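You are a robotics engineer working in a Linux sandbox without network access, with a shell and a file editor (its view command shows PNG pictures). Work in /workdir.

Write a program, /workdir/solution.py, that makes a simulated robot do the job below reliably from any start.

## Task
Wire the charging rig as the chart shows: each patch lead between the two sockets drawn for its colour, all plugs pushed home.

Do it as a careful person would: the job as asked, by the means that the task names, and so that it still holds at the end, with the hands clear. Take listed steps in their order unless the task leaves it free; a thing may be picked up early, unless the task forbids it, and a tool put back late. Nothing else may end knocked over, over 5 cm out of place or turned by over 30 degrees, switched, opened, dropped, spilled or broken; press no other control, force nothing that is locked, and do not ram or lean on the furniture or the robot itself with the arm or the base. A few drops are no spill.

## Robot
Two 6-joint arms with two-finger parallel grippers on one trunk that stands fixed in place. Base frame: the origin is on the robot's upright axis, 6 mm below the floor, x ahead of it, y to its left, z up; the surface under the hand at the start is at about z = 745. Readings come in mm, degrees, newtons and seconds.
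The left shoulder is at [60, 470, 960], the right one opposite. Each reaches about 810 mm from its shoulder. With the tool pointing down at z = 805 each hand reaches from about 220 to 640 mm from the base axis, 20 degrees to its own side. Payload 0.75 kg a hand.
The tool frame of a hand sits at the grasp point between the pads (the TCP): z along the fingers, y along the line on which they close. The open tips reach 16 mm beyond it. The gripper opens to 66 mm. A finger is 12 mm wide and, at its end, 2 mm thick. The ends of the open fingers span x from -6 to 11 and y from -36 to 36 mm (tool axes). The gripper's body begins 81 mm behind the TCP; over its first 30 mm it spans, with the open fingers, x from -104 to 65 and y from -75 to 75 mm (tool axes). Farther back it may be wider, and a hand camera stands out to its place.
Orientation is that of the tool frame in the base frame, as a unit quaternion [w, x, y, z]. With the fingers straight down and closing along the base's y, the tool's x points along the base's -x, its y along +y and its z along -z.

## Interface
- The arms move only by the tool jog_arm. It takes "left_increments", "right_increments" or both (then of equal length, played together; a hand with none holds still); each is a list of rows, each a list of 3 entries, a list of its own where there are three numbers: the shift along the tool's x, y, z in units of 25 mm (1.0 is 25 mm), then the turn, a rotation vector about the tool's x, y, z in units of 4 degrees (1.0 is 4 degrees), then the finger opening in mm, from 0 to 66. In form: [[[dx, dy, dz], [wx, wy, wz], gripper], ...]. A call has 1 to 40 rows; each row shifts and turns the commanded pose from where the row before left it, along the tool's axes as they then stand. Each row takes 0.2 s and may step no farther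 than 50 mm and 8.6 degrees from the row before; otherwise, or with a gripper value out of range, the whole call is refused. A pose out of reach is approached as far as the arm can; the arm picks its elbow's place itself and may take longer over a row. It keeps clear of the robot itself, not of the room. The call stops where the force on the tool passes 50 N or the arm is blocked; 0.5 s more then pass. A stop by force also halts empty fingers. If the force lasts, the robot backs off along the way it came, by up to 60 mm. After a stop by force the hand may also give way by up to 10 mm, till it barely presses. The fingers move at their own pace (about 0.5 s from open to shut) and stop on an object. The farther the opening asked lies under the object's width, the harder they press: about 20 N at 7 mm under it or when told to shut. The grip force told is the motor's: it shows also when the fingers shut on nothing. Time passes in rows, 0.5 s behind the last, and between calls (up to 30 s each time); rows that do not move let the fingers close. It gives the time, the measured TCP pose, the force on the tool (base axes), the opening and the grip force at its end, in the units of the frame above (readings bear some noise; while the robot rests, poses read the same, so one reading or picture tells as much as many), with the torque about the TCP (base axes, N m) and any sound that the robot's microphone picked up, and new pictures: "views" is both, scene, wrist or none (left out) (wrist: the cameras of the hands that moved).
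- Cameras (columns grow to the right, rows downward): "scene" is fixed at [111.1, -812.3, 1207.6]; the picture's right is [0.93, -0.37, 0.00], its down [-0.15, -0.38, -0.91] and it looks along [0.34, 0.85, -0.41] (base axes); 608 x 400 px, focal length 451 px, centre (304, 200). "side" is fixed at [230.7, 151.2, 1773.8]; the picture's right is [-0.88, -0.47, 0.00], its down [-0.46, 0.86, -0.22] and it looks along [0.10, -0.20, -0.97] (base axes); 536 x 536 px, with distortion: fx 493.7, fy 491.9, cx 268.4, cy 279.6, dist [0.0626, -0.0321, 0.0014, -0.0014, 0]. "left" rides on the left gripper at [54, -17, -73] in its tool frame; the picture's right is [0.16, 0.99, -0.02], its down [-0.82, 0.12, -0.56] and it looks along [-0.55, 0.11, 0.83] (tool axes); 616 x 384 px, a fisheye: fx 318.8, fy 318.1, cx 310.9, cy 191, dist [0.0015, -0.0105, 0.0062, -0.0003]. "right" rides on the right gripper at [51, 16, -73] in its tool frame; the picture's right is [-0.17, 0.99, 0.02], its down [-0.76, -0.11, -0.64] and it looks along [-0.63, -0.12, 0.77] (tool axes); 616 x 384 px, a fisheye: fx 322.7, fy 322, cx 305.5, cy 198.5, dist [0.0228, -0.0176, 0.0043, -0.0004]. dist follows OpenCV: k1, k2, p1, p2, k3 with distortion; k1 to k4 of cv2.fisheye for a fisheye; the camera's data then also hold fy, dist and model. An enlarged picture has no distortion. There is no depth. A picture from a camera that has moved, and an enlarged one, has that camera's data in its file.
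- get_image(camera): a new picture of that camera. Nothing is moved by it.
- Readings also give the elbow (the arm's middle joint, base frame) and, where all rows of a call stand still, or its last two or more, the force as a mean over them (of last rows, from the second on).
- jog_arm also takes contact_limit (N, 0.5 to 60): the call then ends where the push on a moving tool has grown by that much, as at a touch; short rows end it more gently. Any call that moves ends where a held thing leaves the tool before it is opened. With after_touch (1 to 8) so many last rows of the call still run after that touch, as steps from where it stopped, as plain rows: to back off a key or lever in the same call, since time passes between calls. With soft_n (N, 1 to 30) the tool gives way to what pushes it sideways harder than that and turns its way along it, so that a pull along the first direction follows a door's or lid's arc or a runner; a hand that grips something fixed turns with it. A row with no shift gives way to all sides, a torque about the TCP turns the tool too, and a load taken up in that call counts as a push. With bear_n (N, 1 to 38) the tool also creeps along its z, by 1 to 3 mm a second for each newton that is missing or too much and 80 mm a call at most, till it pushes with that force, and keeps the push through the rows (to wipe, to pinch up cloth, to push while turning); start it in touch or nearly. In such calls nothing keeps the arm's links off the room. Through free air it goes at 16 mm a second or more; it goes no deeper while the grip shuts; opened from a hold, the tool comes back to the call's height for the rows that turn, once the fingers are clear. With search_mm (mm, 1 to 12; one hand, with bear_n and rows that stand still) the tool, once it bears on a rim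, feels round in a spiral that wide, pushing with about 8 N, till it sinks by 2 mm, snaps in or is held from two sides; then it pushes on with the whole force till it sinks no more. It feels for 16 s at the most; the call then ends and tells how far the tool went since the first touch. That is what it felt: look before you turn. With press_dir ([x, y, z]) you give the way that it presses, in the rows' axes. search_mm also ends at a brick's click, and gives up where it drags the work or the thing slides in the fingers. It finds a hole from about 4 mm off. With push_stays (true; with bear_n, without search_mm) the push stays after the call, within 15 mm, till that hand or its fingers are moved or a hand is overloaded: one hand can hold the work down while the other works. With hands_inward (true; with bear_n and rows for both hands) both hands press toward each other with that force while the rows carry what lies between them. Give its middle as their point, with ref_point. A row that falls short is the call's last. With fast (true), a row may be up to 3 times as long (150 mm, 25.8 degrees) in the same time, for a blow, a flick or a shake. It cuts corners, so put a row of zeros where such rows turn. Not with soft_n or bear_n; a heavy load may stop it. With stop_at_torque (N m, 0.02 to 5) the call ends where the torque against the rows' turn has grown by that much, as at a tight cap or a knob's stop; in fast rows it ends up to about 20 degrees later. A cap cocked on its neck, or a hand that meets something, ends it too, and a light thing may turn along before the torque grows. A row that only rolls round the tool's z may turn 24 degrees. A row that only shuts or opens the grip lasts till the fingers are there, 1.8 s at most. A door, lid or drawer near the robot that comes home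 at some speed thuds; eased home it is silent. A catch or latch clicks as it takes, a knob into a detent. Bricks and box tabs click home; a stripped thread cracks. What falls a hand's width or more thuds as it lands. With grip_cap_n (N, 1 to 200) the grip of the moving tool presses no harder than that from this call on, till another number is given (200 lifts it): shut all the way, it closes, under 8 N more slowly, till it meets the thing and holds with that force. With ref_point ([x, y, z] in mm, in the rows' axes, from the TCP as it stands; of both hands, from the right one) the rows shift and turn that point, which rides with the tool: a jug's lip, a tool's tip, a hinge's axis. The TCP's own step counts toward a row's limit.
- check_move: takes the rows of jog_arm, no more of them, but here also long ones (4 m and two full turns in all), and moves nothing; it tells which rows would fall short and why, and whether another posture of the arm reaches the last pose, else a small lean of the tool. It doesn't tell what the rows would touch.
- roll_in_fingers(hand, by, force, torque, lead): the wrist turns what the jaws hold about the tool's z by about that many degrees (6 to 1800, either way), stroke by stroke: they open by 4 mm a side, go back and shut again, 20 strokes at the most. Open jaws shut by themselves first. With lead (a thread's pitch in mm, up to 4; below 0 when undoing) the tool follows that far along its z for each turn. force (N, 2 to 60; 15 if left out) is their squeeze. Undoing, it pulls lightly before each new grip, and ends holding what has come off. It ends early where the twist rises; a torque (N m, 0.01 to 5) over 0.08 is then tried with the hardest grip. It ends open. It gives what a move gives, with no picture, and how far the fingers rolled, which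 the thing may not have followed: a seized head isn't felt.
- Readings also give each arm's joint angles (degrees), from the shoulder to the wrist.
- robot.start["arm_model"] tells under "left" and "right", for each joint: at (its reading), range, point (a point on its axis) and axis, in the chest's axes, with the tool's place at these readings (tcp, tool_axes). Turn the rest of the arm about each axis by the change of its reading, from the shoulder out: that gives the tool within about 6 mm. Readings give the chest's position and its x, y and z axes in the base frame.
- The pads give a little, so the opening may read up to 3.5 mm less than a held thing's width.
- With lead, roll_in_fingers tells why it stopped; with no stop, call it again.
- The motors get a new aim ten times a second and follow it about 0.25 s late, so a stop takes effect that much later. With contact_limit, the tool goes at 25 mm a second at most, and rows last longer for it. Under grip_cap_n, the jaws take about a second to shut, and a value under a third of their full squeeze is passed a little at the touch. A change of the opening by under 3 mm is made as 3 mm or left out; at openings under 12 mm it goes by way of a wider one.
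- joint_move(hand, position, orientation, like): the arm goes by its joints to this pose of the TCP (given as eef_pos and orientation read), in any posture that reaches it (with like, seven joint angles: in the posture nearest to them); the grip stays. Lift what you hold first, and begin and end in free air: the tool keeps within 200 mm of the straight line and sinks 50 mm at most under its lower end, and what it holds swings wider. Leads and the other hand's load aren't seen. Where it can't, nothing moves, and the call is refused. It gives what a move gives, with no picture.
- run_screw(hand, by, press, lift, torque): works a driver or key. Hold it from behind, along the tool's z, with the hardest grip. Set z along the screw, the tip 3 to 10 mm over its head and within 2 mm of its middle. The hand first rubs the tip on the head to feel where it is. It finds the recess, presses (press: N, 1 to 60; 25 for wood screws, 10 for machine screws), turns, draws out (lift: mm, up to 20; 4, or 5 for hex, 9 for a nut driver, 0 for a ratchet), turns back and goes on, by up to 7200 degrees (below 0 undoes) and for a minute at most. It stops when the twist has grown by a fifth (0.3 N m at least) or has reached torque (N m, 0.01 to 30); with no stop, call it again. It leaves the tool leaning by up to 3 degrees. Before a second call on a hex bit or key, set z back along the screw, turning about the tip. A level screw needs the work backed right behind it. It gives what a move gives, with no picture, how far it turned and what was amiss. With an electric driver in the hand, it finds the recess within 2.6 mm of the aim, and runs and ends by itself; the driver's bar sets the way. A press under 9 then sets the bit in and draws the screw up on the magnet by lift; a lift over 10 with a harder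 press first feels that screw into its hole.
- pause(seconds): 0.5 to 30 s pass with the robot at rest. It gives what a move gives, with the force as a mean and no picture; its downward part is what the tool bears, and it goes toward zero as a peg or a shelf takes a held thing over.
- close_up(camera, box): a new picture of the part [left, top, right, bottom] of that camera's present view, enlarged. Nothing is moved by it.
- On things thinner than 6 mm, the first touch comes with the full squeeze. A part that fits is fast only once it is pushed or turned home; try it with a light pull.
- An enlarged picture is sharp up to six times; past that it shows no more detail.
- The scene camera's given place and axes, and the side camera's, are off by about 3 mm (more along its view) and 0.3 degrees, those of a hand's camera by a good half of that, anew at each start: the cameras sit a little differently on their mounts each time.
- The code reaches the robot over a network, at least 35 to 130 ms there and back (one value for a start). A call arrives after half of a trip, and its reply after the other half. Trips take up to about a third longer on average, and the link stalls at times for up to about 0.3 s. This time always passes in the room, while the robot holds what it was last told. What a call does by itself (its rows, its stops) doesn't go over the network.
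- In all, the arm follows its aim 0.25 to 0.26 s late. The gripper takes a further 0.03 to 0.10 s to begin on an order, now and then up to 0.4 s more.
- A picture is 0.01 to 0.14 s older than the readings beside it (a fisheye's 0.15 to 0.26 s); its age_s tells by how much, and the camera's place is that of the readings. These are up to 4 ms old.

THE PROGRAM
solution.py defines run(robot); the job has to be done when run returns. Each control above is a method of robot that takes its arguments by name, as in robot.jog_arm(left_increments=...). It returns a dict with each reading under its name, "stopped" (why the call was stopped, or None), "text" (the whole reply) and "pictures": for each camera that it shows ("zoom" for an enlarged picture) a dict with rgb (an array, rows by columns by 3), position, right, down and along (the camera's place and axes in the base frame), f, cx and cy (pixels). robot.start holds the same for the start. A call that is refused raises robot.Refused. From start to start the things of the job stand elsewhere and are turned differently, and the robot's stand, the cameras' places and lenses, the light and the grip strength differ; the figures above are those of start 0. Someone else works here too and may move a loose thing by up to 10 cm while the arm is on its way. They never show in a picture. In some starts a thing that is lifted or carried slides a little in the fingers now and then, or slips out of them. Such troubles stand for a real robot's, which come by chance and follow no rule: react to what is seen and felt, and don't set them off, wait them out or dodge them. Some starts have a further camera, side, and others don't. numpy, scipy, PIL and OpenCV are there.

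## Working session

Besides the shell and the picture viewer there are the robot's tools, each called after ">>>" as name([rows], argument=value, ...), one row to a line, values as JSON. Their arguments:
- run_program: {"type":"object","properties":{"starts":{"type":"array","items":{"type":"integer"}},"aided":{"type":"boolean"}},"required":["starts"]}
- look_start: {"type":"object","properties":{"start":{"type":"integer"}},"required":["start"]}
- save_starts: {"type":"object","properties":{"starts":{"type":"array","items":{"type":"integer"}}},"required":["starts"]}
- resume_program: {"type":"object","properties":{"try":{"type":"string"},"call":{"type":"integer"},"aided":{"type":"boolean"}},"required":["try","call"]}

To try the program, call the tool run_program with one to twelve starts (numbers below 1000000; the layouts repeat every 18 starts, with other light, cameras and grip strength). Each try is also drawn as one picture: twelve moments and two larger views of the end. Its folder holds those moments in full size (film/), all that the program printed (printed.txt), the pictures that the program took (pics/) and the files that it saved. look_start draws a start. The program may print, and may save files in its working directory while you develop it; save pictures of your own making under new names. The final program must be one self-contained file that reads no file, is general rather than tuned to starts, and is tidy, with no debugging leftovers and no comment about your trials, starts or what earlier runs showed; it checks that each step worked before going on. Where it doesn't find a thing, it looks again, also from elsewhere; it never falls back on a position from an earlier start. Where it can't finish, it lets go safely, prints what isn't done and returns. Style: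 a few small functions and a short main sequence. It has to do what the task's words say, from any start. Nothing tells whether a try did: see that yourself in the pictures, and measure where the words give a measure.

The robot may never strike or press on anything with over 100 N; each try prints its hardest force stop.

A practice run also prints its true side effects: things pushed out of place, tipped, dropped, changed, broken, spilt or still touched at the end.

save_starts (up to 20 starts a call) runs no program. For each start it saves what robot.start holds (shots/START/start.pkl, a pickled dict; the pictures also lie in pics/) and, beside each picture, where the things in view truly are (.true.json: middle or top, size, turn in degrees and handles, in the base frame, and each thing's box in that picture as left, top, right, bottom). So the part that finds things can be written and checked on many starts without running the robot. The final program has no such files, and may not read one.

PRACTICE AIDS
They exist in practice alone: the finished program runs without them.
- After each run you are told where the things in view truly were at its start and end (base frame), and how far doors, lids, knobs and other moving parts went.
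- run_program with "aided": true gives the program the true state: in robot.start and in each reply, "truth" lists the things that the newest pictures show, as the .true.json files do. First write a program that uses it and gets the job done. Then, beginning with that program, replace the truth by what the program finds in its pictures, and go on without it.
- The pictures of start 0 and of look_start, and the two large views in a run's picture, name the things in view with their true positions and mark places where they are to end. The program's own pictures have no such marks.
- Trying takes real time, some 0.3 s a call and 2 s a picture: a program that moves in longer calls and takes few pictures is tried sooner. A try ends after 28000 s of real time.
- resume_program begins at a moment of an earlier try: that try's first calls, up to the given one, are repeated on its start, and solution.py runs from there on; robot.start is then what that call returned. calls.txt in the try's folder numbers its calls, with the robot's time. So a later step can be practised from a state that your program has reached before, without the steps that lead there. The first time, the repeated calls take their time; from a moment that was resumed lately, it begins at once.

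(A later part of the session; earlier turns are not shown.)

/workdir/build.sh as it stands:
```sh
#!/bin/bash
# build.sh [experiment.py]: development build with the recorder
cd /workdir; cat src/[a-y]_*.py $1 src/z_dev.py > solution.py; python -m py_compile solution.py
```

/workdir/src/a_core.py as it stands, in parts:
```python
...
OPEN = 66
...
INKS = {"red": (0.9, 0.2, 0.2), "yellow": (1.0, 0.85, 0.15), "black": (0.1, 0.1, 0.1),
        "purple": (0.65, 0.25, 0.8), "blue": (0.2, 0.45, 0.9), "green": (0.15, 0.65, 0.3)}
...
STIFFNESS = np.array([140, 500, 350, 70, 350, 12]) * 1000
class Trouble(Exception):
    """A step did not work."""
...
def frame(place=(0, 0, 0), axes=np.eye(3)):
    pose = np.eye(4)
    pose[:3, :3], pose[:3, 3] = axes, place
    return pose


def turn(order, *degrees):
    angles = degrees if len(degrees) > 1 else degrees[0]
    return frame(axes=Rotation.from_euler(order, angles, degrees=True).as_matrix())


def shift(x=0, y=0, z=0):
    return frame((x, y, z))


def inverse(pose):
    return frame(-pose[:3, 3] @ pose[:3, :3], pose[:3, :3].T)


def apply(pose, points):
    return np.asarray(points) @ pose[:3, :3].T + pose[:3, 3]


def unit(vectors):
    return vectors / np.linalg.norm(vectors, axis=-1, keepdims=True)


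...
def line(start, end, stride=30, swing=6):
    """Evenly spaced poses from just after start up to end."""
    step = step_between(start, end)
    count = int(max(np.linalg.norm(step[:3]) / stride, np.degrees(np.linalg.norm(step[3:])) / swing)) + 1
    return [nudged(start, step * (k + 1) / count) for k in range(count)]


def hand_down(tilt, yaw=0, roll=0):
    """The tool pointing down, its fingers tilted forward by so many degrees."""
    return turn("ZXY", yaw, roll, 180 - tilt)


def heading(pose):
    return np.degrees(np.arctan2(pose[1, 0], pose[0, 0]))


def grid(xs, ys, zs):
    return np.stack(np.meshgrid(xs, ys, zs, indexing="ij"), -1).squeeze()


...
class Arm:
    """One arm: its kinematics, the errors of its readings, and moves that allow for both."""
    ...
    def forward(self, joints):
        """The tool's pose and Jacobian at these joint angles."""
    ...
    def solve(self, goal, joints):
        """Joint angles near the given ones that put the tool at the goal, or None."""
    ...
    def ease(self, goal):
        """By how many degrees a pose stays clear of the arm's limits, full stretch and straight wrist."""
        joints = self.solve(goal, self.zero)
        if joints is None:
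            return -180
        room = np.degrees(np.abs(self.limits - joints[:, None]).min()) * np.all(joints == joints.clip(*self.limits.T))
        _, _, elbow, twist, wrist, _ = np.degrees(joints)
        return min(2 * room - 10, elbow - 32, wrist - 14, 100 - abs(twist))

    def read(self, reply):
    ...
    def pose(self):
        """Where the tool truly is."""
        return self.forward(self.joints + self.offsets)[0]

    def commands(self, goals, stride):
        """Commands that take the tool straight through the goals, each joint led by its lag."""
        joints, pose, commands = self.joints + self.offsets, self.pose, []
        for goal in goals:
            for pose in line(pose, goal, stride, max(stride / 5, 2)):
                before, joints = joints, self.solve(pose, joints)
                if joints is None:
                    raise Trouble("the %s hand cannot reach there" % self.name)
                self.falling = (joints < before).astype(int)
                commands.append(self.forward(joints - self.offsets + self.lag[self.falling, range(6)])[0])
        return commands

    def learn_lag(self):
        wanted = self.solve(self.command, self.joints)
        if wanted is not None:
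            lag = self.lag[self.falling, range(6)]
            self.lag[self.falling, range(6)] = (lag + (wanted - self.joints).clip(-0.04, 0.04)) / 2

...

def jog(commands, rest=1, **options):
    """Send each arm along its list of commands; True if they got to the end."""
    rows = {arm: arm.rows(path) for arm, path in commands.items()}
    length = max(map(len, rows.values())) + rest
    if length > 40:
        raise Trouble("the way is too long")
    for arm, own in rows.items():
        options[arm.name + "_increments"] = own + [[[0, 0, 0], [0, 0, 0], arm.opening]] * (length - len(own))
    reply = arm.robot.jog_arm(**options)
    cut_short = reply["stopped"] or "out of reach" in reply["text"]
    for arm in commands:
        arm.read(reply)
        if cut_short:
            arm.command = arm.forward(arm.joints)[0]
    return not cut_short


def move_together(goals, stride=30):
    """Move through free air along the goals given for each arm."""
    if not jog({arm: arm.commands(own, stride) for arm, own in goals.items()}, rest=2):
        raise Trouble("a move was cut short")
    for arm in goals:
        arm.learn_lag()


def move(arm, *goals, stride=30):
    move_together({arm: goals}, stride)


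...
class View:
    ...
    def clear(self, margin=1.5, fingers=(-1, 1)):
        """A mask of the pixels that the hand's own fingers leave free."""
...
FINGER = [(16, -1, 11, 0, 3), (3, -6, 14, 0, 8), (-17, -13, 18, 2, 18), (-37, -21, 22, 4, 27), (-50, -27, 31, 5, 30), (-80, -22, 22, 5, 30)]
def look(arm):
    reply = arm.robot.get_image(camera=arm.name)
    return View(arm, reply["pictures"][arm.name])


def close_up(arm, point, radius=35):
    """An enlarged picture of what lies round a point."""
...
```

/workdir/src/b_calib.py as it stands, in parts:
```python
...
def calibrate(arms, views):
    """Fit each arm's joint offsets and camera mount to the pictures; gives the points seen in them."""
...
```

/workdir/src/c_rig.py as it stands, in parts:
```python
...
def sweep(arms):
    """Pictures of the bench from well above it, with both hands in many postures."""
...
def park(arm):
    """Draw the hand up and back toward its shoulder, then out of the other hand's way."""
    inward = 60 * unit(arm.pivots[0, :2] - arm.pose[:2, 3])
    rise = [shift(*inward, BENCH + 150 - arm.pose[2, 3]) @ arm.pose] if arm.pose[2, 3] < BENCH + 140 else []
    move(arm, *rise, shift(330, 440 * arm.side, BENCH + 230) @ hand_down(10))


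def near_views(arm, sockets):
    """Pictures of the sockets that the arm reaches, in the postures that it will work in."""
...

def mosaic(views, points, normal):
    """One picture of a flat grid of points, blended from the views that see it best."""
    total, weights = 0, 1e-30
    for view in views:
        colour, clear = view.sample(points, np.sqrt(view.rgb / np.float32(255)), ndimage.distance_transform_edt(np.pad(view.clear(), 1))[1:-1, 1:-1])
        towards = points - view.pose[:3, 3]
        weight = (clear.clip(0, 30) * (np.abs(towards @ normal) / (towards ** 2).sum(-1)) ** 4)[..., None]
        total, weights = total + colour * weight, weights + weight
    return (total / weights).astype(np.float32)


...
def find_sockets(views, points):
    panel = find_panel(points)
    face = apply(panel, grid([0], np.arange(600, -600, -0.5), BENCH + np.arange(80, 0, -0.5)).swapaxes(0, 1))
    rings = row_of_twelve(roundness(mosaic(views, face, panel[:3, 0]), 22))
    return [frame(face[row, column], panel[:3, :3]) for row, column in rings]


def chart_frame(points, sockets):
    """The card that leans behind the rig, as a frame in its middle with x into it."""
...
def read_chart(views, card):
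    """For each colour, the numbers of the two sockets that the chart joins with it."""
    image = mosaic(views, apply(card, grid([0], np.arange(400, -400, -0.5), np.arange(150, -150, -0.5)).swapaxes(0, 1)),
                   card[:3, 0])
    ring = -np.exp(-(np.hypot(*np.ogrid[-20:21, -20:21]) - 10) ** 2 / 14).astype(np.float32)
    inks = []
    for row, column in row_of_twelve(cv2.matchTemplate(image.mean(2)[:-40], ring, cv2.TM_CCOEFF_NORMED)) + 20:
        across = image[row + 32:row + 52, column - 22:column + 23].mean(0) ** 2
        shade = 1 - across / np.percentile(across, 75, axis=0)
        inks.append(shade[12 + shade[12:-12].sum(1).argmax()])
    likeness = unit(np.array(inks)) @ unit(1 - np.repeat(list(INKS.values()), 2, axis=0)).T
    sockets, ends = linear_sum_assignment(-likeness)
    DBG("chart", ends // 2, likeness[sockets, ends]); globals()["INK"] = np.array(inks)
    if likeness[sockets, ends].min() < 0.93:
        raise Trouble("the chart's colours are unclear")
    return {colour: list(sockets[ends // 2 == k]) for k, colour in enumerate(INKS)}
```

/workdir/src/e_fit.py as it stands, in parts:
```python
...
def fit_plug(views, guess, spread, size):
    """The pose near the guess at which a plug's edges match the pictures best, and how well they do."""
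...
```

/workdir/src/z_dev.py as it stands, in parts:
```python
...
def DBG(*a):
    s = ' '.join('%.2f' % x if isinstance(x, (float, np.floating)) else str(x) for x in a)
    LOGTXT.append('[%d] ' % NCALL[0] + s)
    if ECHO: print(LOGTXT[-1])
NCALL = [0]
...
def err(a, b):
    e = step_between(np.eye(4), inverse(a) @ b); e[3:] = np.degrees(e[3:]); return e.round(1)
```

```bash
cd /workdir && python - <<'EOF'
s=open('src/a_core.py').read()
s=s.replace('''        _, _, elbow, twist, wrist, _ = np.degrees(joints)
        return min(2 * room - 10, elbow - 32, wrist - 14, 100 - abs(twist))
''','''        _, _, elbow, twist, wrist, _ = np.degrees(np.minimum(joints, joints - self.offsets))
        return min(2 * room - 10, elbow - 32, wrist - 9, (90 - abs(twist)) / 2)
''')
s=s.replace('''                commands.append(self.forward(joints - self.offsets + self.lag[self.falling, range(6)])[0])
''','''                for part in np.linspace(before, joints, 2 + int(np.abs(joints - before).max() / 0.2))[1:]:
                    commands.append(self.forward(part - self.offsets + self.lag[self.falling, range(6)])[0])
''')
s=s.replace('''    def learn_lag(self):''','''    def pressing(self, goal, force):
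        """The command at which the springy joints, with the tool held at the goal, press with this force."""
        joints = self.solve(goal, self.joints)
        if joints is None:
            raise Trouble("the %s hand cannot press there" % self.name)
        return self.forward(joints - self.offsets + self.lag.mean(0) + force @ self.forward(joints)[1][:3] / STIFFNESS)[0]

    def learn_lag(self):''')
i,j=s.index('def jog('),s.index('def move_together')
s=s[:i]+'''def jog(commands, rest=2):
    """Send each arm along its list of commands; True if they got to the end."""
    rows = {arm: arm.rows(path) for arm, path in commands.items()}
    length = max(map(len, rows.values())) + rest
    for arm, own in rows.items():
        own += [[[0, 0, 0], [0, 0, 0], arm.opening]] * (length - len(own))
    for first in range(0, length, 40):
        reply = arm.robot.jog_arm(**{arm.name + "_increments": own[first:first + 40] for arm, own in rows.items()})
        for arm in rows:
            arm.read(reply)
        if reply["stopped"] or "out of reach" in reply["text"]:
            for arm in rows:
                arm.command = arm.forward(arm.joints)[0]
            return False
    return True


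'''+s[j:]
s=s.replace("for arm, own in goals.items()}, rest=2):","for arm, own in goals.items()}):")
open('src/a_core.py','w').write(s)

s=open('src/c_rig.py').read()
s=s.replace('''def mosaic(views, points, normal):
    """One picture of a flat grid of points, blended from the views that see it best."""''','''def mosaic(views, points, normal, balanced=False):
    """One picture of a flat grid of points, blended from the views that see it best.

    If balanced, each view's colours count relative to the commonest one in it.
    """''')
s=s.replace('''        towards = points - view.pose[:3, 3]
''','''        if balanced and clear.any():
            colour /= np.median(colour[clear > 0], 0)
        towards = points - view.pose[:3, 3]
''')
s=s.replace('''"""For each colour, the numbers of the two sockets that the chart joins with it."""''','''"""The colour of the lead that the chart draws to each socket."""''')
s=s.replace('''    return {colour: list(sockets[ends // 2 == k]) for k, colour in enumerate(INKS)}''','''    return [list(INKS)[end // 2] for end in ends]


class Rig:
    """The sockets, the colours that belong in them, and the mat before them at the height of a lying plug."""

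    def __init__(self, sockets, colours):
        self.sockets, self.colours, self.vacant = sockets, colours, set(range(len(sockets)))
        self.size = np.linalg.norm(sockets[6] - sockets[9]) / 132
        self.mat = (sockets[0] + sockets[-1]) / 2 @ shift(z=-38.5 * self.size)
        self.area = apply(self.mat, grid(range(-270, -5), range(-480, 480), [0]))


def survey(arms):
    views = sweep(arms)
    sockets = find_sockets(views, calibrate(arms, views))
    park(arms[1])
    for arm in arms:
        views += near_views(arm, sockets)
    points = calibrate(arms, views)
    sockets = find_sockets(views, points)
    return Rig(sockets, read_chart(views, chart_frame(points, sockets)))''')
open('src/c_rig.py','w').write(s)
EOF
cat > src/d_plug.py <<'EOF'


# ---------------------------------------------------------------- seeing plugs

# Each lead's colour against the mat: the logarithms of red and of blue over green.
TINTS = {"red": (1.15, -0.17), "yellow": (0.2, -0.8), "purple": (0.6, 0.7), "blue": (-0.45, 0.5), "green": (-0.65, -0.4)}


def lead_maps(views, area):
    """For each colour, how much each point of a level grid looks like that lead, from 0 to 1."""
    picture = mosaic(views, area, (0, 0, 1), balanced=True)
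    ratio = np.log(0.94 * picture ** 2 + 0.06)
    tint = ratio[..., ::2] - ratio[..., 1:2] - np.float32([0.1, 0])
    tints = np.float32(list(TINTS.values()))
    nearest = (tint @ unit(tints).T).argmax(-1)
    maps = {colour: ((tint @ own / (own @ own) - 0.35) / 0.3).clip(0, 1) * (nearest == k)
            for k, (colour, own) in enumerate(zip(TINTS, tints))}
    dark = ((tint[..., 0] - ratio.max(-1) - 0.1) / 0.3).clip(0, 1) * picture.any(-1)
    maps["black"] = dark * (3 - 6 * np.linalg.norm(tint, axis=-1)).clip(0, 1)
    return maps


def spot_plugs(image, area):
    """Scores and poses of the plugs in a lead's map, the clearest first: thick parts with a cord behind them."""
    thick = cv2.morphologyEx(image, cv2.MORPH_OPEN, cv2.getStructuringElement(cv2.MORPH_ELLIPSE, (9, 9)))
    middles = np.argwhere(cv2.erode(thick, np.ones((5, 5))) > 0.4)
    yaws = np.arange(0, 360, 5)

    def mean(values, xs, ys):
        part = (grid(xs, ys, [0]).reshape(-1, 3) @ (1, 1j, 0) + 14) * np.exp(1j * np.radians(yaws))[:, None]
        rows, columns = (middles[:, k, None, None] + 60 + way.round().astype(int) for k, way in enumerate((part.real, part.imag)))
        return np.pad(values, 60)[rows, columns].mean(-1)

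    middles = middles[::len(middles) // 1500 + 1]
    scores = (mean(thick, range(-28, 0, 3), (-4.5, 0, 4.5))
              - 1.2 * mean(thick, range(-35, 8, 6), (-11, 11)) - 0.3 * mean(thick, (-42, 7), (-5, 0, 5))
              + (mean(image, range(-50, -34, 3), (-1, 1)) - mean(image, range(7, 23, 3), (-1, 1))) / 4)
    found = []
    while scores.size and scores.max() > 0.5:
        k, yaw = np.unravel_index(scores.argmax(), scores.shape)
        axes = np.transpose([area[1, 0] - area[0, 0], area[0, 1] - area[0, 0], (0, 0, 1)])
        found.append((scores.max(), frame(area[tuple(middles[k])], axes) @ turn("z", yaws[yaw]) @ shift(14)))
        scores[np.linalg.norm(middles - middles[k], axis=1) < 16] = 0
    return found


def scan(arms, rig):
    """Maps of the leads on the whole mat."""
    views = []
    for y in (100, -100):
        move_together({arm: [rig.mat @ shift(-200, y + 200 * arm.side, 190) @ hand_down(5)] for arm in arms})
        views += [look(arm) for arm in arms]
    return lead_maps(views, rig.area)
EOF
cat > src/f_main.py <<'EOF'


# ---------------------------------------------------------------- planning

AJAR = 24
# Corners of the fingers and of the gripper's body, in the tool's frame.
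OUTLINE = np.vstack([grid((x0, x1), (-AJAR / 2 - y, AJAR / 2 + y), [z]).reshape(-1, 3) for z, x0, x1, _, y in FINGER]
                    + [grid(xs, (-y, y), zs).reshape(-1, 3) for xs, y, zs in (((-37, 32), 76, (-77, -103)), ((-104, 65), 35, (-100, -125)))])


def grip(tilt, roll=0):
    """The tool in the frame of a plug that it holds."""
    return turn("x", roll) @ shift(-23, 0, -5.5) @ hand_down(tilt) @ shift(-11, 0, -16)


def comfort(arm, rig, tool):
    """The arm's ease at a pose, as far as it matters; below zero if the hand cannot be there."""
    x, _, z = apply(inverse(rig.mat) @ tool, OUTLINE).T
    return -180 if ((x > -4) & (z < 112)).any() else min(arm.ease(tool), 10)


def easiest(choices, rate):
    """The first of the choices that is comfortable, else the best one, and its rating."""
    best = None, -np.inf
    for choice in choices:
        best = max(best, (choice, rate(choice)), key=lambda pair: pair[1])
        if best[1] >= 10:
            break
    return best


def seat_for(arm, rig, socket, held):
    """The socket, rolled about its axis as suits the arm, and the comfort there."""
    return easiest([socket @ turn("x", -roll * arm.side) for roll in (0, 12, 24)],
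                   lambda seat: min(comfort(arm, rig, seat @ shift(back) @ held) for back in (0, -35)))


def direct_way(arms, rig, plug, socket):
    """An arm and a grip that can both take the plug and put it into the socket, or None."""
    def rate(way):
        taking = comfort(way[0], rig, plug @ way[1])
        return taking if taking < 0 else min(taking, seat_for(way[0], rig, socket, way[1])[1])

    nearest = sorted(arms, key=lambda arm: -arm.side * (plug[1, 3] + socket[1, 3]))
    way, rating = easiest([(arm, grip(tilt)) for arm in nearest for tilt in (26, 22, 18, 32, 40)], rate)
    return way if rating > 0 else None


def any_way(arms, rig, plug):
    """An arm and a grip that can at least take the plug."""
    for rolls in ((0,), (-12, 12), (-25, 25)):
        way, rating = easiest([(arm, grip(tilt, roll)) for tilt in (15, 5, 25, -5, 35, 45, -20) for roll in rolls for arm in arms],
                              lambda way: comfort(way[0], rig, plug @ way[1]))
        if rating > 0:
            return way
    raise Trouble("no hand can take the plug where it lies")


def clutter(rig, busy, plug, xs, ys):
    """The share of some places round a plug that leads take up."""
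    places = apply(inverse(rig.mat) @ plug, grid(xs, ys, [0])) - apply(inverse(rig.mat), rig.area[0, 0])
    return ndimage.map_coordinates(busy, places.T[:2], order=1).mean()


def next_job(rig, maps, attempts):
    """The plug to take next and its socket: one that lies free and whose lead will not cover other plugs."""
    busy, jobs = np.max(list(maps.values()), 0), []
    wanted = {colour: [k for k in sorted(rig.vacant) if rig.colours[k] == colour] for colour in INKS}
    loose = {colour: spot_plugs(maps[colour], rig.area)[:len(own)] for colour, own in wanted.items() if own}
    for colour, found in loose.items():
        DBG("spot", colour, *[np.r_[(inverse(rig.mat) @ p)[:2, 3], heading(inverse(rig.mat) @ p), s].round(2) for s, p in found])
        for (score, plug), k in itertools.product(found, wanted[colour]):
            seen_from = inverse(rig.sockets[k])
            cost = 0.6 * attempts[colour] + 3 * max(1 - score, 0) + 6 * clutter(rig, busy, plug, range(-30, -6, 2), (-14, -11, 11, 14))
            for _, other in itertools.chain(*loose.values()):
                x, y, _ = apply(seen_from @ other, (-18, 0, 0))
                cost += (other is not plug) * (x > -190) * np.clip((35 - abs(y)) / 20, 0, 1)
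            for _, other in found:
                if other is not plug:
                    crossed = (plug[1, 3] > other[1, 3]) != (k == wanted[colour][0])
                    cost += 0.3 + 1.2 * crossed + abs((seen_from @ other)[1, 3]) / 300
            jobs.append((cost, plug, k))
    if not jobs:
        raise Trouble("no loose plug is in sight")
    return min(jobs, key=lambda job: job[0])[1:]


def resting_place(arms, arm, rig, maps, socket, held):
    """A free place where the arm can lay its plug so that it can be taken to the socket from there."""
    busy, start = np.max(list(maps.values()), 0), arm.pose @ inverse(held)
    below = frame([*socket[:2, 3], rig.mat[2, 3]], socket[:3, :3])
    places = {(x, y, yaw): below @ shift(x, y) @ turn("z", yaw)
              for x in (-40, -60, -90, -120) for y in range(-200, 201, 20) for yaw in (0, -30, 30, -60, 60)}
    order = sorted(places, key=lambda key: 1500 * clutter(rig, busy, places[key], range(-36, 18, 3), range(-18, 19, 3))
                   + abs(key[1]) / 2 + abs(key[2]) + np.linalg.norm(places[key][:2, 3] - start[:2, 3]) / 2)
    reachable = []
    for key in order:
        if comfort(arm, rig, places[key] @ held) > 2:
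            reachable.append(places[key])
            if all(direct_way(arms, rig, places[key] @ shift(-10) @ turn("z", spring), socket) for spring in (-12, 12)):
                DBG("rest at", key, len(reachable))
                return places[key]
    if not reachable:
        raise Trouble("there is no place to lay the plug down")
    return reachable[0]


# ---------------------------------------------------------------- handling

def look_down_on(arm, point, height=120):
    poses = [frame(point) @ hand_down(lean, 0, -lean * arm.side) @ shift(z=-height) for lean in (0, 8, 16, 24)]
    move(arm, easiest(poses, arm.ease)[0])


def locate(arm, rig, plug, colour, held):
    """The exact pose of a plug that was spotted, from two close views; leaves the hand just above it."""
    look_down_on(arm, apply(plug, (-15, 0, 0)))
    around = apply(plug, grid(range(-85, 45), range(-60, 60), [0]))
    found = spot_plugs(lead_maps([look(arm)], around)[colour], around)
    near = [pose for _, pose in found if np.linalg.norm(apply(pose, (-15, 0, 0)) - apply(plug, (-15, 0, 0))) < 15]
    if not near:
        raise Trouble("the %s plug is no longer where it was" % colour)
    plug, middle = near[0], apply(near[0], (-12, 0, 0))
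    views = [close_up(arm, middle, 40)]
    plug, match = fit_plug(views, plug, (3, 3, 1.5, 10, 4, 6), rig.size)
    DBG("fit1", err(rig.mat, plug), match, err(near[0], plug))
    arm.opening = AJAR
    move(arm, shift(z=40) @ plug @ shift(-15) @ held)
    views.append(close_up(arm, middle, 40))
    plug, match = fit_plug(views, plug, (2, 2, 2.5, 10, 5, 4), rig.size)
    DBG("fit2", err(rig.mat, plug), match); KEEP("lying", views, plug, rig.size)
    if match < 0.15:
        raise Trouble("the %s plug does not show clearly" % colour)
    return plug


def take(arm, rig, plug, held):
    """Grip a lying plug and lift it; gives the tool's pose in the plug's frame."""
    goal = plug @ held
    mat = apply(plug, grid((-26, 0), (-6, 6), (-6, 6)) * rig.size)[..., 2].min()
    goal = shift(z=max(mat + 0.5 - apply(goal, OUTLINE)[:, 2].min(), 0)) @ goal
    for height in (18, 8):
        move(arm, shift(z=height) @ goal, stride=8)
    for _ in range(3):
        jog({arm: arm.commands([shift(z=-0.7 * _) @ goal], 4)})
        if arm.pose[2, 3] < goal[2, 3] + 1.2:
            break
    DBG("down", err(goal @ inverse(held), arm.pose @ inverse(held)), arm.force)
    if arm.pose[2, 3] > goal[2, 3] + 3:
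        raise Trouble("something lies under the fingers")
    arm.opening = 0
    jog({arm: []}, rest=4)
    DBG("gap", arm.gap)
    if abs(arm.gap - 11.2 * rig.size) > 1.5:
        raise Trouble("the fingers did not close on the plug alone")
    held = inverse(plug) @ arm.pose
    held = shift(held[0, 3], 0, held[2, 3]) @ hand_down(np.degrees(np.arctan2(held[0, 2], -held[2, 2])))
    back = frame(rig.mat[:3, 0] * min(-50 - (inverse(rig.mat) @ plug)[0, 3], 0))
    move(arm, shift(z=12) @ arm.pose, shift(z=22) @ back @ arm.pose, shift(z=60) @ back @ arm.pose, stride=15)
    return held


def in_hand(arm, rig, held):
    """The tool's pose in the frame of the plug that it holds, as the camera shows it now."""
    if arm.gap < 8:
        raise Trouble("the plug has slipped out of the fingers")
    guess = arm.pose @ inverse(held)
    views = [close_up(arm, apply(guess, (-15, 0, 0)), 28)]
    plug, match = fit_plug(views, guess, (3, 1.2, 2.5, 1.5, 8, 1.5), rig.size)
    DBG("hand", err(guess, plug), match, arm.gap); KEEP("hand", views, plug, rig.size)
    if match < 0.1:
        raise Trouble("the plug does not sit right in the fingers")
    return inverse(plug) @ arm.pose


def carry(arm, rig, goal, held):
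    """Take the plug over the other leads to a pose."""
    move(arm, shift(z=rig.mat[2, 3] + 62 - goal[2, 3]) @ goal @ held, goal @ held, stride=15)


def let_go(arm):
    arm.opening = AJAR
    jog({arm: [arm.pressing(arm.pose, np.zeros(3))]}, rest=4)
    move(arm, arm.pose @ shift(z=-25), shift(z=40) @ arm.pose @ shift(z=-25), stride=15)


def lay_down(arm, rig, place, held):
    carry(arm, rig, shift(z=10) @ place, held)
    jog({arm: arm.commands([shift(z=1) @ place @ held], 4)})


def find_hole(arm, rig, socket, held):
    """Put the pin's end into the socket; gives the seat and the grip."""
    for aside in ((0, 0), (0, 0), (0, 1.8), (1.8, 0), (-1.8, 0), (0, -1.8)):
        held = in_hand(arm, rig, held)
        seat, rating = seat_for(arm, rig, socket, held)
        if rating < -5:
            raise Trouble("the plug cannot be put in as it is held")
        for back in (28, 22, 20, 19.5, 19):
            aim = seat @ shift(-back * rig.size, *aside)
            move(arm, aim @ held, stride=8)
            if back < 21 and np.linalg.norm(apply(inverse(aim) @ arm.pose @ inverse(held), (17, 0, 0))[1:]) < 1:
                break
        DBG("aimed", err(seat, arm.pose @ inverse(held)), arm.force, rating)
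        jog({arm: arm.commands([seat @ shift(-8, *aside) @ held], 2.5)})
        DBG("probe", err(seat, arm.pose @ inverse(held)), arm.force)
        depth, *off = apply(inverse(seat) @ arm.pose @ inverse(held), (17 * rig.size, 0, 0))
        if depth > 3 and np.linalg.norm(off) < 4:
            return seat, held
        move(arm, seat @ shift(-35) @ held, stride=8)
    raise Trouble("the pin does not find the socket")


def push_home(arm, seat, held):
    """Push straight and ever harder till the plug snaps in."""
    snapped = False
    for force in (12, 20, 26, 31, 35, 38, 41, 41):
        now = seat @ shift((inverse(seat) @ arm.pose @ inverse(held))[0, 3]) @ held
        jog({arm: line(arm.command, arm.pressing(now, force * seat[:3, 0]), 6)})
        DBG("push", force, err(seat, arm.pose @ inverse(held)), arm.force, arm.gap, arm.heard)
        if snapped:
            break
        snapped = "snap" in arm.heard
    jog({arm: line(arm.command, arm.pressing(arm.pose, np.zeros(3)), 10)})
    return snapped


def is_home(arm, rig, socket):
    arm.opening = OPEN
    look_down_on(arm, apply(socket, (-35, 0, 0)), 70)
    views = [close_up(arm, apply(socket, (-15, 0, 0)))]
    plug, match = fit_plug(views, socket @ shift(-2), (4, 0.7, 0.5, 15, 1, 1), rig.size)
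    DBG("home", err(socket, plug), match); KEEP("home", views, plug, rig.size)
    return match > 0.15 and (inverse(socket) @ plug)[0, 3] > -1.5


def wire_one(arms, rig, attempts):
    maps = scan(arms, rig)
    plug, k = next_job(rig, maps, attempts)
    colour, socket = rig.colours[k], rig.sockets[k]
    attempts[colour] += 1
    direct = direct_way(arms, rig, plug, socket)
    arm, held = direct or any_way(arms, rig, plug)
    DBG("JOB", colour, k, arm.name, bool(direct), err(rig.mat, plug), np.degrees(np.arctan2(held[0, 2], -held[2, 2]))); KEEP("map", maps)
    park(arms[arm is arms[0]])
    held = take(arm, rig, locate(arm, rig, plug, colour, held), held)
    if not direct:
        held = in_hand(arm, rig, held)
        lay_down(arm, rig, resting_place(arms, arm, rig, maps, socket, held), held)
        attempts[colour] -= 0.9
        return let_go(arm)
    carry(arm, rig, seat_for(arm, rig, socket, held)[0] @ shift(-35), held)
    seat, held = find_hole(arm, rig, socket, held)
    snapped = push_home(arm, seat, held)
    let_go(arm)
    if is_home(arm, rig, seat) or snapped:
        rig.vacant.remove(k)
        attempts[colour] = 0


def run(robot):
    arms = [Arm(robot, "left"), Arm(robot, "right")]
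    rig = survey(arms)
    attempts = dict.fromkeys(INKS, 0)
    for _ in range(22):
        SAVE(arms, rig)
        try:
            wire_one(arms, rig, attempts)
        except Trouble as trouble:
            DBG("TROUBLE", trouble)
        for arm in arms:
            if arm.opening < AJAR or arm.pose[2, 3] < rig.mat[2, 3] + 60:
                let_go(arm)
            arm.opening = OPEN
        if not rig.vacant:
            break
    for arm in arms:
        park(arm)
    print("vacant", rig.vacant)
EOF
cat >> src/z_dev.py <<'EOF'
def SAVE(arms, rig):
    DBG('SAVE', sorted(rig.vacant))
    pickle.dump(([(a.offsets, a.mount, a.lag.copy(), a.command) for a in arms], (rig.colours, rig.vacant), rig.sockets), open('state%d.pkl' % NCALL[0], 'wb'))
KEPT = []
def KEEP(kind, *a):
    if kind != 'map':
        KEPT.append((kind, NCALL[0], len(a[0])) + a[1:]); pickle.dump(KEPT, open('fits.pkl', 'wb'))
EOF
./build.sh
```

```text
(no output)
```

>>> run_program(starts=[0])

```text
start 0: the program ran to its end; ended at 1046 s after 687 calls; force stops 3, the hardest at 51 N; side effects: none; picture: runs/017_start0/film.png
truly, at the start (base frame, mm): red patch lead middle [380.0, 96.0, 749.0]; red patch plug middle [471.0, 149.0, 752.0], turned -73.0 degrees; red patch plug middle [480.0, 95.0, 752.0], turned -74.0 degrees; yellow patch lead middle [392.0, 309.0, 748.0]; yellow patch plug middle [497.0, 294.0, 752.0], turned -112.0 degrees; yellow patch plug middle [478.0, 246.0, 752.0], turned -112.0 degrees; purple patch lead middle [338.0, -138.0, 748.0]; purple patch plug middle [439.0, -121.0, 752.0], turned -95.0 degrees; purple patch plug middle [434.0, -173.0, 752.0], turned -95.0 degrees; black patch lead middle [360.0, 9.0, 749.0]; black patch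 plug middle [458.0, -29.0, 752.0], turned -124.0 degrees; black patch plug middle [430.0, -74.0, 752.0], turned -127.0 degrees; blue patch lead middle [280.0, -362.0, 749.0]; blue patch plug middle [378.0, -331.0, 752.0], turned -87.0 degrees; blue patch plug middle [379.0, -383.0, 752.0], turned -89.0 degrees; green patch lead middle [296.0, -291.0, 748.0]
truly, at the end (base frame, mm): red patch lead middle [424.0, 150.0, 769.0]; red patch plug middle [510.0, 231.0, 789.0], turned -91.0 degrees; red patch plug middle [504.0, 119.0, 789.0], turned -94.0 degrees; yellow patch lead middle [406.0, 197.0, 758.0]; yellow patch plug middle [507.0, 188.0, 789.0], turned -91.0 degrees; yellow patch plug middle [483.0, 197.0, 752.0], turned -76.0 degrees; purple patch lead middle [378.0, -158.0, 759.0]; purple patch plug middle [467.0, -152.0, 752.0], turned -102.0 degrees; purple patch plug middle [482.0, -170.0, 789.0], turned -94.0 degrees; black patch lead middle [408.0, -2.0, 765.0]; black patch plug middle [505.0, 62.0, 790.0], turned -94.0 degrees; black patch plug middle [485.0, -125.0, 790.0], turned -97.0 degrees; blue patch lead middle [408.0, -303.0, 785.0]; blue patch plug middle [482.0, -215.0, 790.0], turned -93.0 degrees; blue patch plug middle [471.0, -326.0, 789.0], turned -93.0 degrees; green patch lead middle [381.0, -293.0, 791.0]
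vacant {0, 1, 2, 4, 5, 6, 7, 8, 9, 10, 11}
```

```bash
cd /workdir; grep -v "spot" runs/017_start0/dbg.txt | cut -c1-170 | head -150
```

```text
[36] calib 1443 350 0.15 0.92 [0.06 0.05 0.08] [0.03 0.02 0.03] [  3  56  26  78  15 123   9  49  46  65  36 145  27  33  37  58  96  89  50   9  75  21 132  43]
[36] panel 233 240 517.06 -4.17
[36] rings [0.97 0.87 0.86 0.86]
[93] calib 4957 934 0.18 0.91 [0.13 0.1  0.14] [0.04 0.03 0.03] [  2  54  32 128  16 226  10  34  51 110  52 227  34  35  39 113 119 148  53   5  86  20 199  76  39  52  
[93] panel 525 553 517.38 -4.18
[93] rings [0.98 0.92 0.87 0.87]
[93] rings [0.87 0.71 0.7  0.44]
[93] chart [0 1 0 2 1 3 2 3 4 5 4 5] [0.99 1.   0.99 1.   1.   0.99 1.   0.99 1.   1.   1.   1.  ]
[93] SAVE [0, 1, 2, 3, 4, 5, 6, 7, 8, 9, 10, 11]
[99] JOB purple 7 right True [ -53. -105.    0.    0.    0.    0.] 26.00
[103] fit1 [ -53.2 -106.2    1.    -2.    -6.9   -0.8] 0.42 [ 0.8 -1.2  1.  -2.  -6.9 -0.8]
[105] fit2 [ -53.8 -106.1    0.4   -0.1   -1.6   -1.3] 0.39
[108] down [ 0.4  0.4  0.6  0.  -0.1  0.1] [-3.6 -4.2  3.1]
[109] gap 11.00
[112] hand [ 1.5 -0.4 -0.2 -0.1  1.   0.3] 0.33 11.00
[115] aimed [-20.7   0.2  -0.1  -0.3   0.3  -0. ] [-4.3 -2.2  2.4] 10
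[116] probe [-12.9   0.5  -1.    0.1   0.4  -0.2] [-13.   -9.2   6. ]
[117] push 12 [-9.2 -0.7 -0.8  0.2 -0.2  0.2] [-2.9  6.2 -1.5] 11.00 
[118] push 20 [-8.2 -0.8 -0.2  0.1 -0.1  0.6] [-17.3   2.5  -6.8] 11.30 
[119] push 26 [-6.1 -1.2  0.3  0.1 -0.1  0.7] [-19.9   4.2  -6.1] 11.30 
[120] push 31 [-5.3 -1.1  0.4 -0.2 -0.   0.2] [-33.4  -0.1  -4.3] 11.30 
[121] push 35 [-5.2 -0.9  0.5 -0.1 -0.   0.3] [-30.4   3.9  -3.7] 11.30 
[122] push 38 [-5.1 -0.7  0.5 -0.2 -0.   0.4] [-35.1   2.8  -3.3] 11.30 
[123] push 41 [-4.9 -0.7  0.4 -0.2 -0.   0.4] [-39.7   0.2  -3.8] 11.30 
[124] push 41 [-4.9 -0.7  0.5 -0.2 -0.   0.4] [-35.8   2.2  -3. ] 11.30 
[129] home [-5.7 -0.5 -0.3  0.1  0.2  1.4] 0.42
[129] SAVE [0, 1, 2, 3, 4, 5, 6, 7, 8, 9, 10, 11]
[135] JOB green 9 right True [-102.8 -172.2    0.     0.     0.    20. ] 18.00
[139] fit1 [ -99.8 -171.7    0.6   -6.    -6.7   19.7] 0.39 [ 3.1 -0.6  0.6 -7.1 -5.5 -0.3]
[141] fit2 [-100.8 -171.     0.2   -0.5   -0.4   20.4] 0.37
[144] down [ 0.3  0.3 -0.5 -0.1 -0.   0.1] [-1.9 -2.2  3.8]
[145] gap 11.30
[148] hand [ 2.1  0.6 -0.3  0.1 -1.   0.9] 0.31 11.30
[153] aimed [-18.9  -1.   -0.2  -0.   -0.2  -0.2] [-2.7 -3.   1.5] 10
[154] probe [-10.6   0.9  -0.6  -0.3   0.3  -0.1] [-12.2  -5.2   4.5]
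[155] push 12 [-8.8  0.7 -0.4 -0.2  0.3  0.5] [-10.2   3.1  -3.3] 11.00 
[156] push 20 [-7.8  0.8 -0.3 -0.1  0.   0.6] [-17.4   4.8  -7. ] 11.30 
[157] push 26 [-6.1  0.2  0.3  0.1  0.   0.4] [-19.2   7.9  -8.4] 11.30 
[158] push 31 [-4.8  0.5 -0.1  0.   0.1  0.4] [-32.3   2.   -4.8] 11.30 
[159] push 35 [-4.5  0.6 -0.2 -0.3  0.5  0.5] [-37.9   3.6  -2.4] 11.30 
[160] push 38 [-4.5  0.6 -0.2 -0.3  0.5  0.5] [-35.5   4.9  -1.7] 11.30 
[161] push 41 [-4.6  0.6 -0.2 -0.3  0.5  0.4] [-40.8   3.1  -3.8] 11.30 
[162] push 41 [-4.6  0.6 -0.2 -0.3  0.5  0.4] [-43.    3.7  -4.4] 11.30 
[167] home [-5.1  0.  -0.4  0.4  0.3  0.6] 0.45
[167] SAVE [0, 1, 2, 3, 4, 5, 6, 7, 8, 9, 10, 11]
[173] JOB yellow 1 left True [-23.5 361.4   0.    0.    0.  -15. ] 18.00
[177] fit1 [-25.1 362.9   1.7  11.1  -8.5 -17.9] 0.47 [ 3.   0.   1.7 12.  -7.  -3. ]
[179] fit2 [-26.1 361.9   1.1   1.5  -0.5 -17.6] 0.40
[184] down [ 0.  -1.2 -0.5 -0.2  0.2 -0. ] [-1.9  0.6  1.4]
[185] gap 11.00
[188] hand [ 2.9  1.4 -2.1 -1.1 -1.3 -0.5] 0.36 11.00
[193] aimed [-19.1   0.5   0.1  -0.2   0.   -0. ] [-6.5  5.3  1.8] 10
[194] probe [-10.9   0.6  -0.6  -0.    0.4   0.2] [-10.5   6.7   2.1]
[195] push 12 [-10.3   0.8  -0.6   0.1   0.4  -0. ] [-6.  -4.4 -5.7] 11.00 
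[196] push 20 [-9.9  0.9 -0.5  0.2  0.2 -0.3] [-16.9   0.7  -4.5] 11.00 
[197] push 26 [-8.7  0.9 -0.2  0.2  0.1 -0.3] [-23.7   2.1  -7.9] 11.30 
[198] push 31 [-8.3  1.   0.1  0.3  0.  -0.3] [-25.2  -0.1  -8.2] 11.30 
[199] push 35 [-7.1  1.4  0.6  0.3 -0.2 -0.4] [-25.1  -2.4  -7.8] 11.30 
[200] push 38 [-6.3  1.1  0.7  0.3 -0.1 -0.5] [-36.5   2.8  -7.2] 11.30 
[201] push 41 [-6.2  1.1  0.7  0.3  0.  -0.5] [-39.2   2.1  -6. ] 11.30 
[202] push 41 [-6.1  1.1  0.5  0.3  0.1 -0.3] [-42.9   2.3  -5.9] 11.30 
[207] home [-9.3  1.1 -0.1  1.3 -0.1 -0.7] 0.48
[207] SAVE [0, 1, 2, 3, 4, 5, 6, 7, 8, 9, 10, 11]
[213] JOB red 2 left True [-23.8 168.8   0.    0.    0.   20. ] 26.00
[217] fit1 [-27.  169.3   0.2   2.3  -7.5  20. ] 0.55 [ 2.2  0.5  0.2  1.  -7.7  0.1]
[219] fit2 [-27.7 169.7  -0.5   0.6  -0.4  21.2] 0.42
[222] down [ 1.4  0.3  0.7 -0.2 -0.5  0. ] [ 1.4 -2.1  2.5]
[223] gap 11.00
[226] hand [ 0.6  1.2  0.7 -1.2 -2.1 -0.2] 0.38 11.00
[230] aimed [-19.4   0.1   0.3  -0.1  -0.3   0. ] [-4.7  5.2  1.9] 10
[231] probe [-11.1   0.   -0.8   0.    0.2   0.3] [-12.8   9.8   4.1]
[232] push 12 [-10.6   0.2  -0.9   0.2   0.1  -0. ] [-5.6 -3.  -4.7] 11.00 
[233] push 20 [-8.8  0.7 -0.7  0.3 -0.2 -0.5] [-10.6  -7.2  -7.4] 11.30 
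[234] push 26 [-7.   1.1 -0.3  0.1 -0.  -0.7] [-22.5   0.9  -8.5] 11.30 
[235] push 31 [-5.5  0.9 -0.3  0.5  0.  -0.8] [-26.8   1.1  -7.4] 11.30 
[236] push 35 [-4.1  0.9 -0.2  0.5  0.  -0.5] [-32.7   3.   -6.2] 11.30 
[237] push 38 [-4.1  0.9 -0.2  0.5  0.  -0.5] [-29.7  -1.   -4.2] 11.30 
[238] push 41 [-4.1  0.8 -0.2  0.4  0.  -0.5] [-30.5  -2.4  -6.2] 11.30 
[239] push 41 [-4.   0.7 -0.2  0.4  0.  -0.5] [-31.4  -3.   -6.1] 11.30 
[244] home [-4.9  0.6 -0.4  0.7  0.4 -1.3] 0.49
[244] SAVE [0, 1, 2, 3, 4, 5, 6, 7, 8, 9, 10, 11]
[250] JOB blue 8 right True [-101. -266.    0.    0.    0.    0.] 18.00
[254] fit1 [ -98.4 -265.3    1.9   -1.6   -3.     0.9] 0.42 [ 1.6  0.7  1.9 -1.6 -3.   0.9]
[256] fit2 [ -98.3 -265.5    0.9    0.    -1.7    0.7] 0.37
[259] down [-1.2  0.9 -1.2  0.3  0.4 -0.3] [-3.   1.3  7.7]
[260] gap 11.00
[263] hand [ 1.6 -0.1 -1.7 -0.8  1.   0.3] 0.29 11.00
[267] aimed [-19.3   0.2   0.1  -0.2  -0.   -0.2] [ 1.2  1.5 -4.1] 10
[268] probe [-10.7   0.3  -2.3  -0.4   0.3   0. ] [-8.9 -3.8  5.2]
[269] push 12 [-10.2  -0.1  -1.9  -0.4   0.3   0. ] [-10.8   4.8  -5.9] 11.00 
[270] push 20 [-7.2 -0.6 -1.1 -0.4 -0.2  0.2] [-11.2   5.4  -7.3] 11.30 
[271] push 26 [-5.4 -1.  -0.4 -0.3 -0.3  0.5] [-21.7   2.8  -9.8] 11.30 
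[272] push 31 [-3.9 -0.7 -0.3 -0.3 -0.2  0.3] [-26.2   3.   -8.8] 11.30 
[273] push 35 [-3.  -0.6 -0.5 -0.4 -0.2  0.2] [-37.4   2.4  -4.6] 11.30 
[274] push 38 [-2.  -0.2 -0.1 -0.5  0.1 -0.1] [-36.3   2.2  -3.8] 11.30 
[275] push 41 [-1.5  0.1 -0.  -0.5 -0.1  0.1] [-40.    0.5  -3.9] 11.30 
[276] push 41 [-1.3  0.1  0.  -0.6  0.   0.2] [-43.4   0.1  -3.4] 11.30 
[281] home [-2.9  0.2  0.1  0.8 -0.1  0.2] 0.41
[281] SAVE [0, 1, 2, 3, 4, 5, 6, 7, 8, 9, 10, 11]
[287] JOB black 3 left True [-40.1  48.1   0.    0.    0.  -45. ] 32.00
[291] fit1 [-43.6  50.   -3.1   5.    1.7 -51.3] 0.47 [ 0.2 -1.1 -3.1  3.8  3.4 -6.4]
[293] fit2 [-45.   49.6   0.8   6.5  -0.3 -51.8] 0.47
[296] down [ 1.1 -0.5 -0.1  0.1 -0.2  0. ] [-5.6  8.1  2.1]
[297] gap 11.30
[300] hand [ 2.2  0.8 -0.7 -1.2 -1.1 -1. ] 0.30 11.30
[303] aimed [-20.5   0.1  -0.   -0.    0.1   0.1] [-5.7  9.1  1.8] 10
[304] probe [-10.1  -0.5  -1.2   0.    0.5   0.6] [-13.7  13.7   6. ]
[305] push 12 [-7.  -0.1 -0.7 -0.3  0.2  0.2] [-5.4 -4.8 -6.4] 11.30 
[306] push 20 [-5.7  0.2 -0.6  0.1  0.2 -0.4] [-19.1   3.8  -6.9] 11.30 
[307] push 26 [-4.5  0.2 -0.7  0.   0.2 -0.5] [-25.7   3.8  -7.3] 11.30 
[308] push 31 [-2.4  0.2 -0.7  0.2 -0.  -0.6] [-27.5   4.5  -5.9] 11.30 
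[309] push 35 [-0.5  0.1 -0.6  0.4 -0.1 -0.7] [-29.2   4.3  -7.4] 11.30 snap
[310] push 38 [ 0.9 -0.  -0.5  0.4 -0.3 -0.6] [-36.5   6.3  -5.6] 11.30 
[315] home [-0.4  0.5 -0.5  1.2  0.3  0. ] 0.49
[315] SAVE [0, 1, 2, 4, 5, 6, 7, 8, 9, 10, 11]
[321] JOB yellow 1 left True [-43.5 317.    0.    0.    0.   35. ] 26.00
[325] fit1 [-45.6 315.6  -1.4  -1.4  -9.4  36.2] 0.50 [ 1.5 -0.9 -1.4 -4.1 -8.4  1.3]
[327] fit2 [-46.9 315.1  -0.5  -0.7  -0.5  35.2] 0.39
[332] down [ 0.6 -1.1 -0.  -0.3 -0.  -0.3] [-2.2  1.6  4.8]
[333] gap 11.30
[336] hand [-0.3  1.2  0.6  1.   0.6  0.8] 0.38 11.30
[341] aimed [-17.2  -5.   10.3  -0.5  -1.2  -0.8] [-7.9 -0.9 20.7] 10
[342] probe [-15.6  -5.2   7.4  -0.5   0.4   0.1] [-36.3  13.2  29.1]
[344] hand [ 1.2  0.8  1.7 -0.9 -7.8  0.5] 0.35 11.30
[349] aimed [-14.9  -1.8   9.6  -0.5  -1.1   0.2] [-5.9  4.  23.6] 10
[350] probe [-14.2  -2.3   7.3  -0.2   0.3   0.1] [-31.9  13.5  29.7]
[352] hand [ 0.2 -0.   1.6 -1.1 -6.4 -0.6] 0.38 11.30
[352] TROUBLE the plug cannot be put in as it is held
[354] SAVE [0, 1, 2, 4, 5, 6, 7, 8, 9, 10, 11]
[360] JOB red 0 left True [-38.1 218.2   0.    0.    0.    5. ] 26.00
[364] fit1 [-39.8 218.2   1.    5.4  -7.8   2.6] 0.52 [ 1.3 -0.9  1.   5.  -8.  -2.4]
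[366] fit2 [-40.1 218.   -1.    0.2   0.6   3.1] 0.49
[371] down [ 2.3 -1.2  3.7 -0.  -0.6 -0.5] [-6.5  7.7  6.9]
[371] TROUBLE something lies under the fingers
[373] SAVE [0, 1, 2, 4, 5, 6, 7, 8, 9, 10, 11]
[379] JOB purple 7 right True [-52. -55.   0.   0.   0.   0.] 26.00
[383] fit1 [-51.9 -53.5   1.2  -0.4  -2.9   1.2] 0.40 [ 0.1  1.5  1.2 -0.4 -2.9  1.2]
[385] fit2 [-51.9 -53.4  -0.   -0.4  -1.    1.6] 0.40
[388] down [ 0.6  0.3 -0.5 -0.  -0.4  0.4] [1.1 0.7 2.8]
[389] gap 11.30
[392] hand [ 0.6 -0.2  0.2  0.5 -0.1 -0.6] 0.27 11.00
[395] STOP stopped in row 5 (right hand): the force on the tool passed its limit at 50 N (the readings are from after the stop); the commanded pose is now the measured on
[395] TROUBLE a move was cut short
[397] SAVE [0, 1, 2, 4, 5, 6, 7, 8, 9, 10, 11]
[403] JOB green 9 right False [ -85.7 -235.1    0.     0.     0.   155. ] -5.00
[407] fit1 [ -81.7 -235.8    0.2   -1.3   -3.7  152.2] 0.17 [-2.9 -2.   0.2 -2.9  0.3 -2.8]
[409] fit2 [ -79.  -237.4   -0.5   -4.5   -3.   154.8] 0.12
[409] TROUBLE the green plug does not show clearly
[411] SAVE [0, 1, 2, 4, 5, 6, 7, 8, 9, 10, 11]
[417] JOB red 0 left True [-37.1 218.2   0.    0.    0.    5. ] 26.00
```

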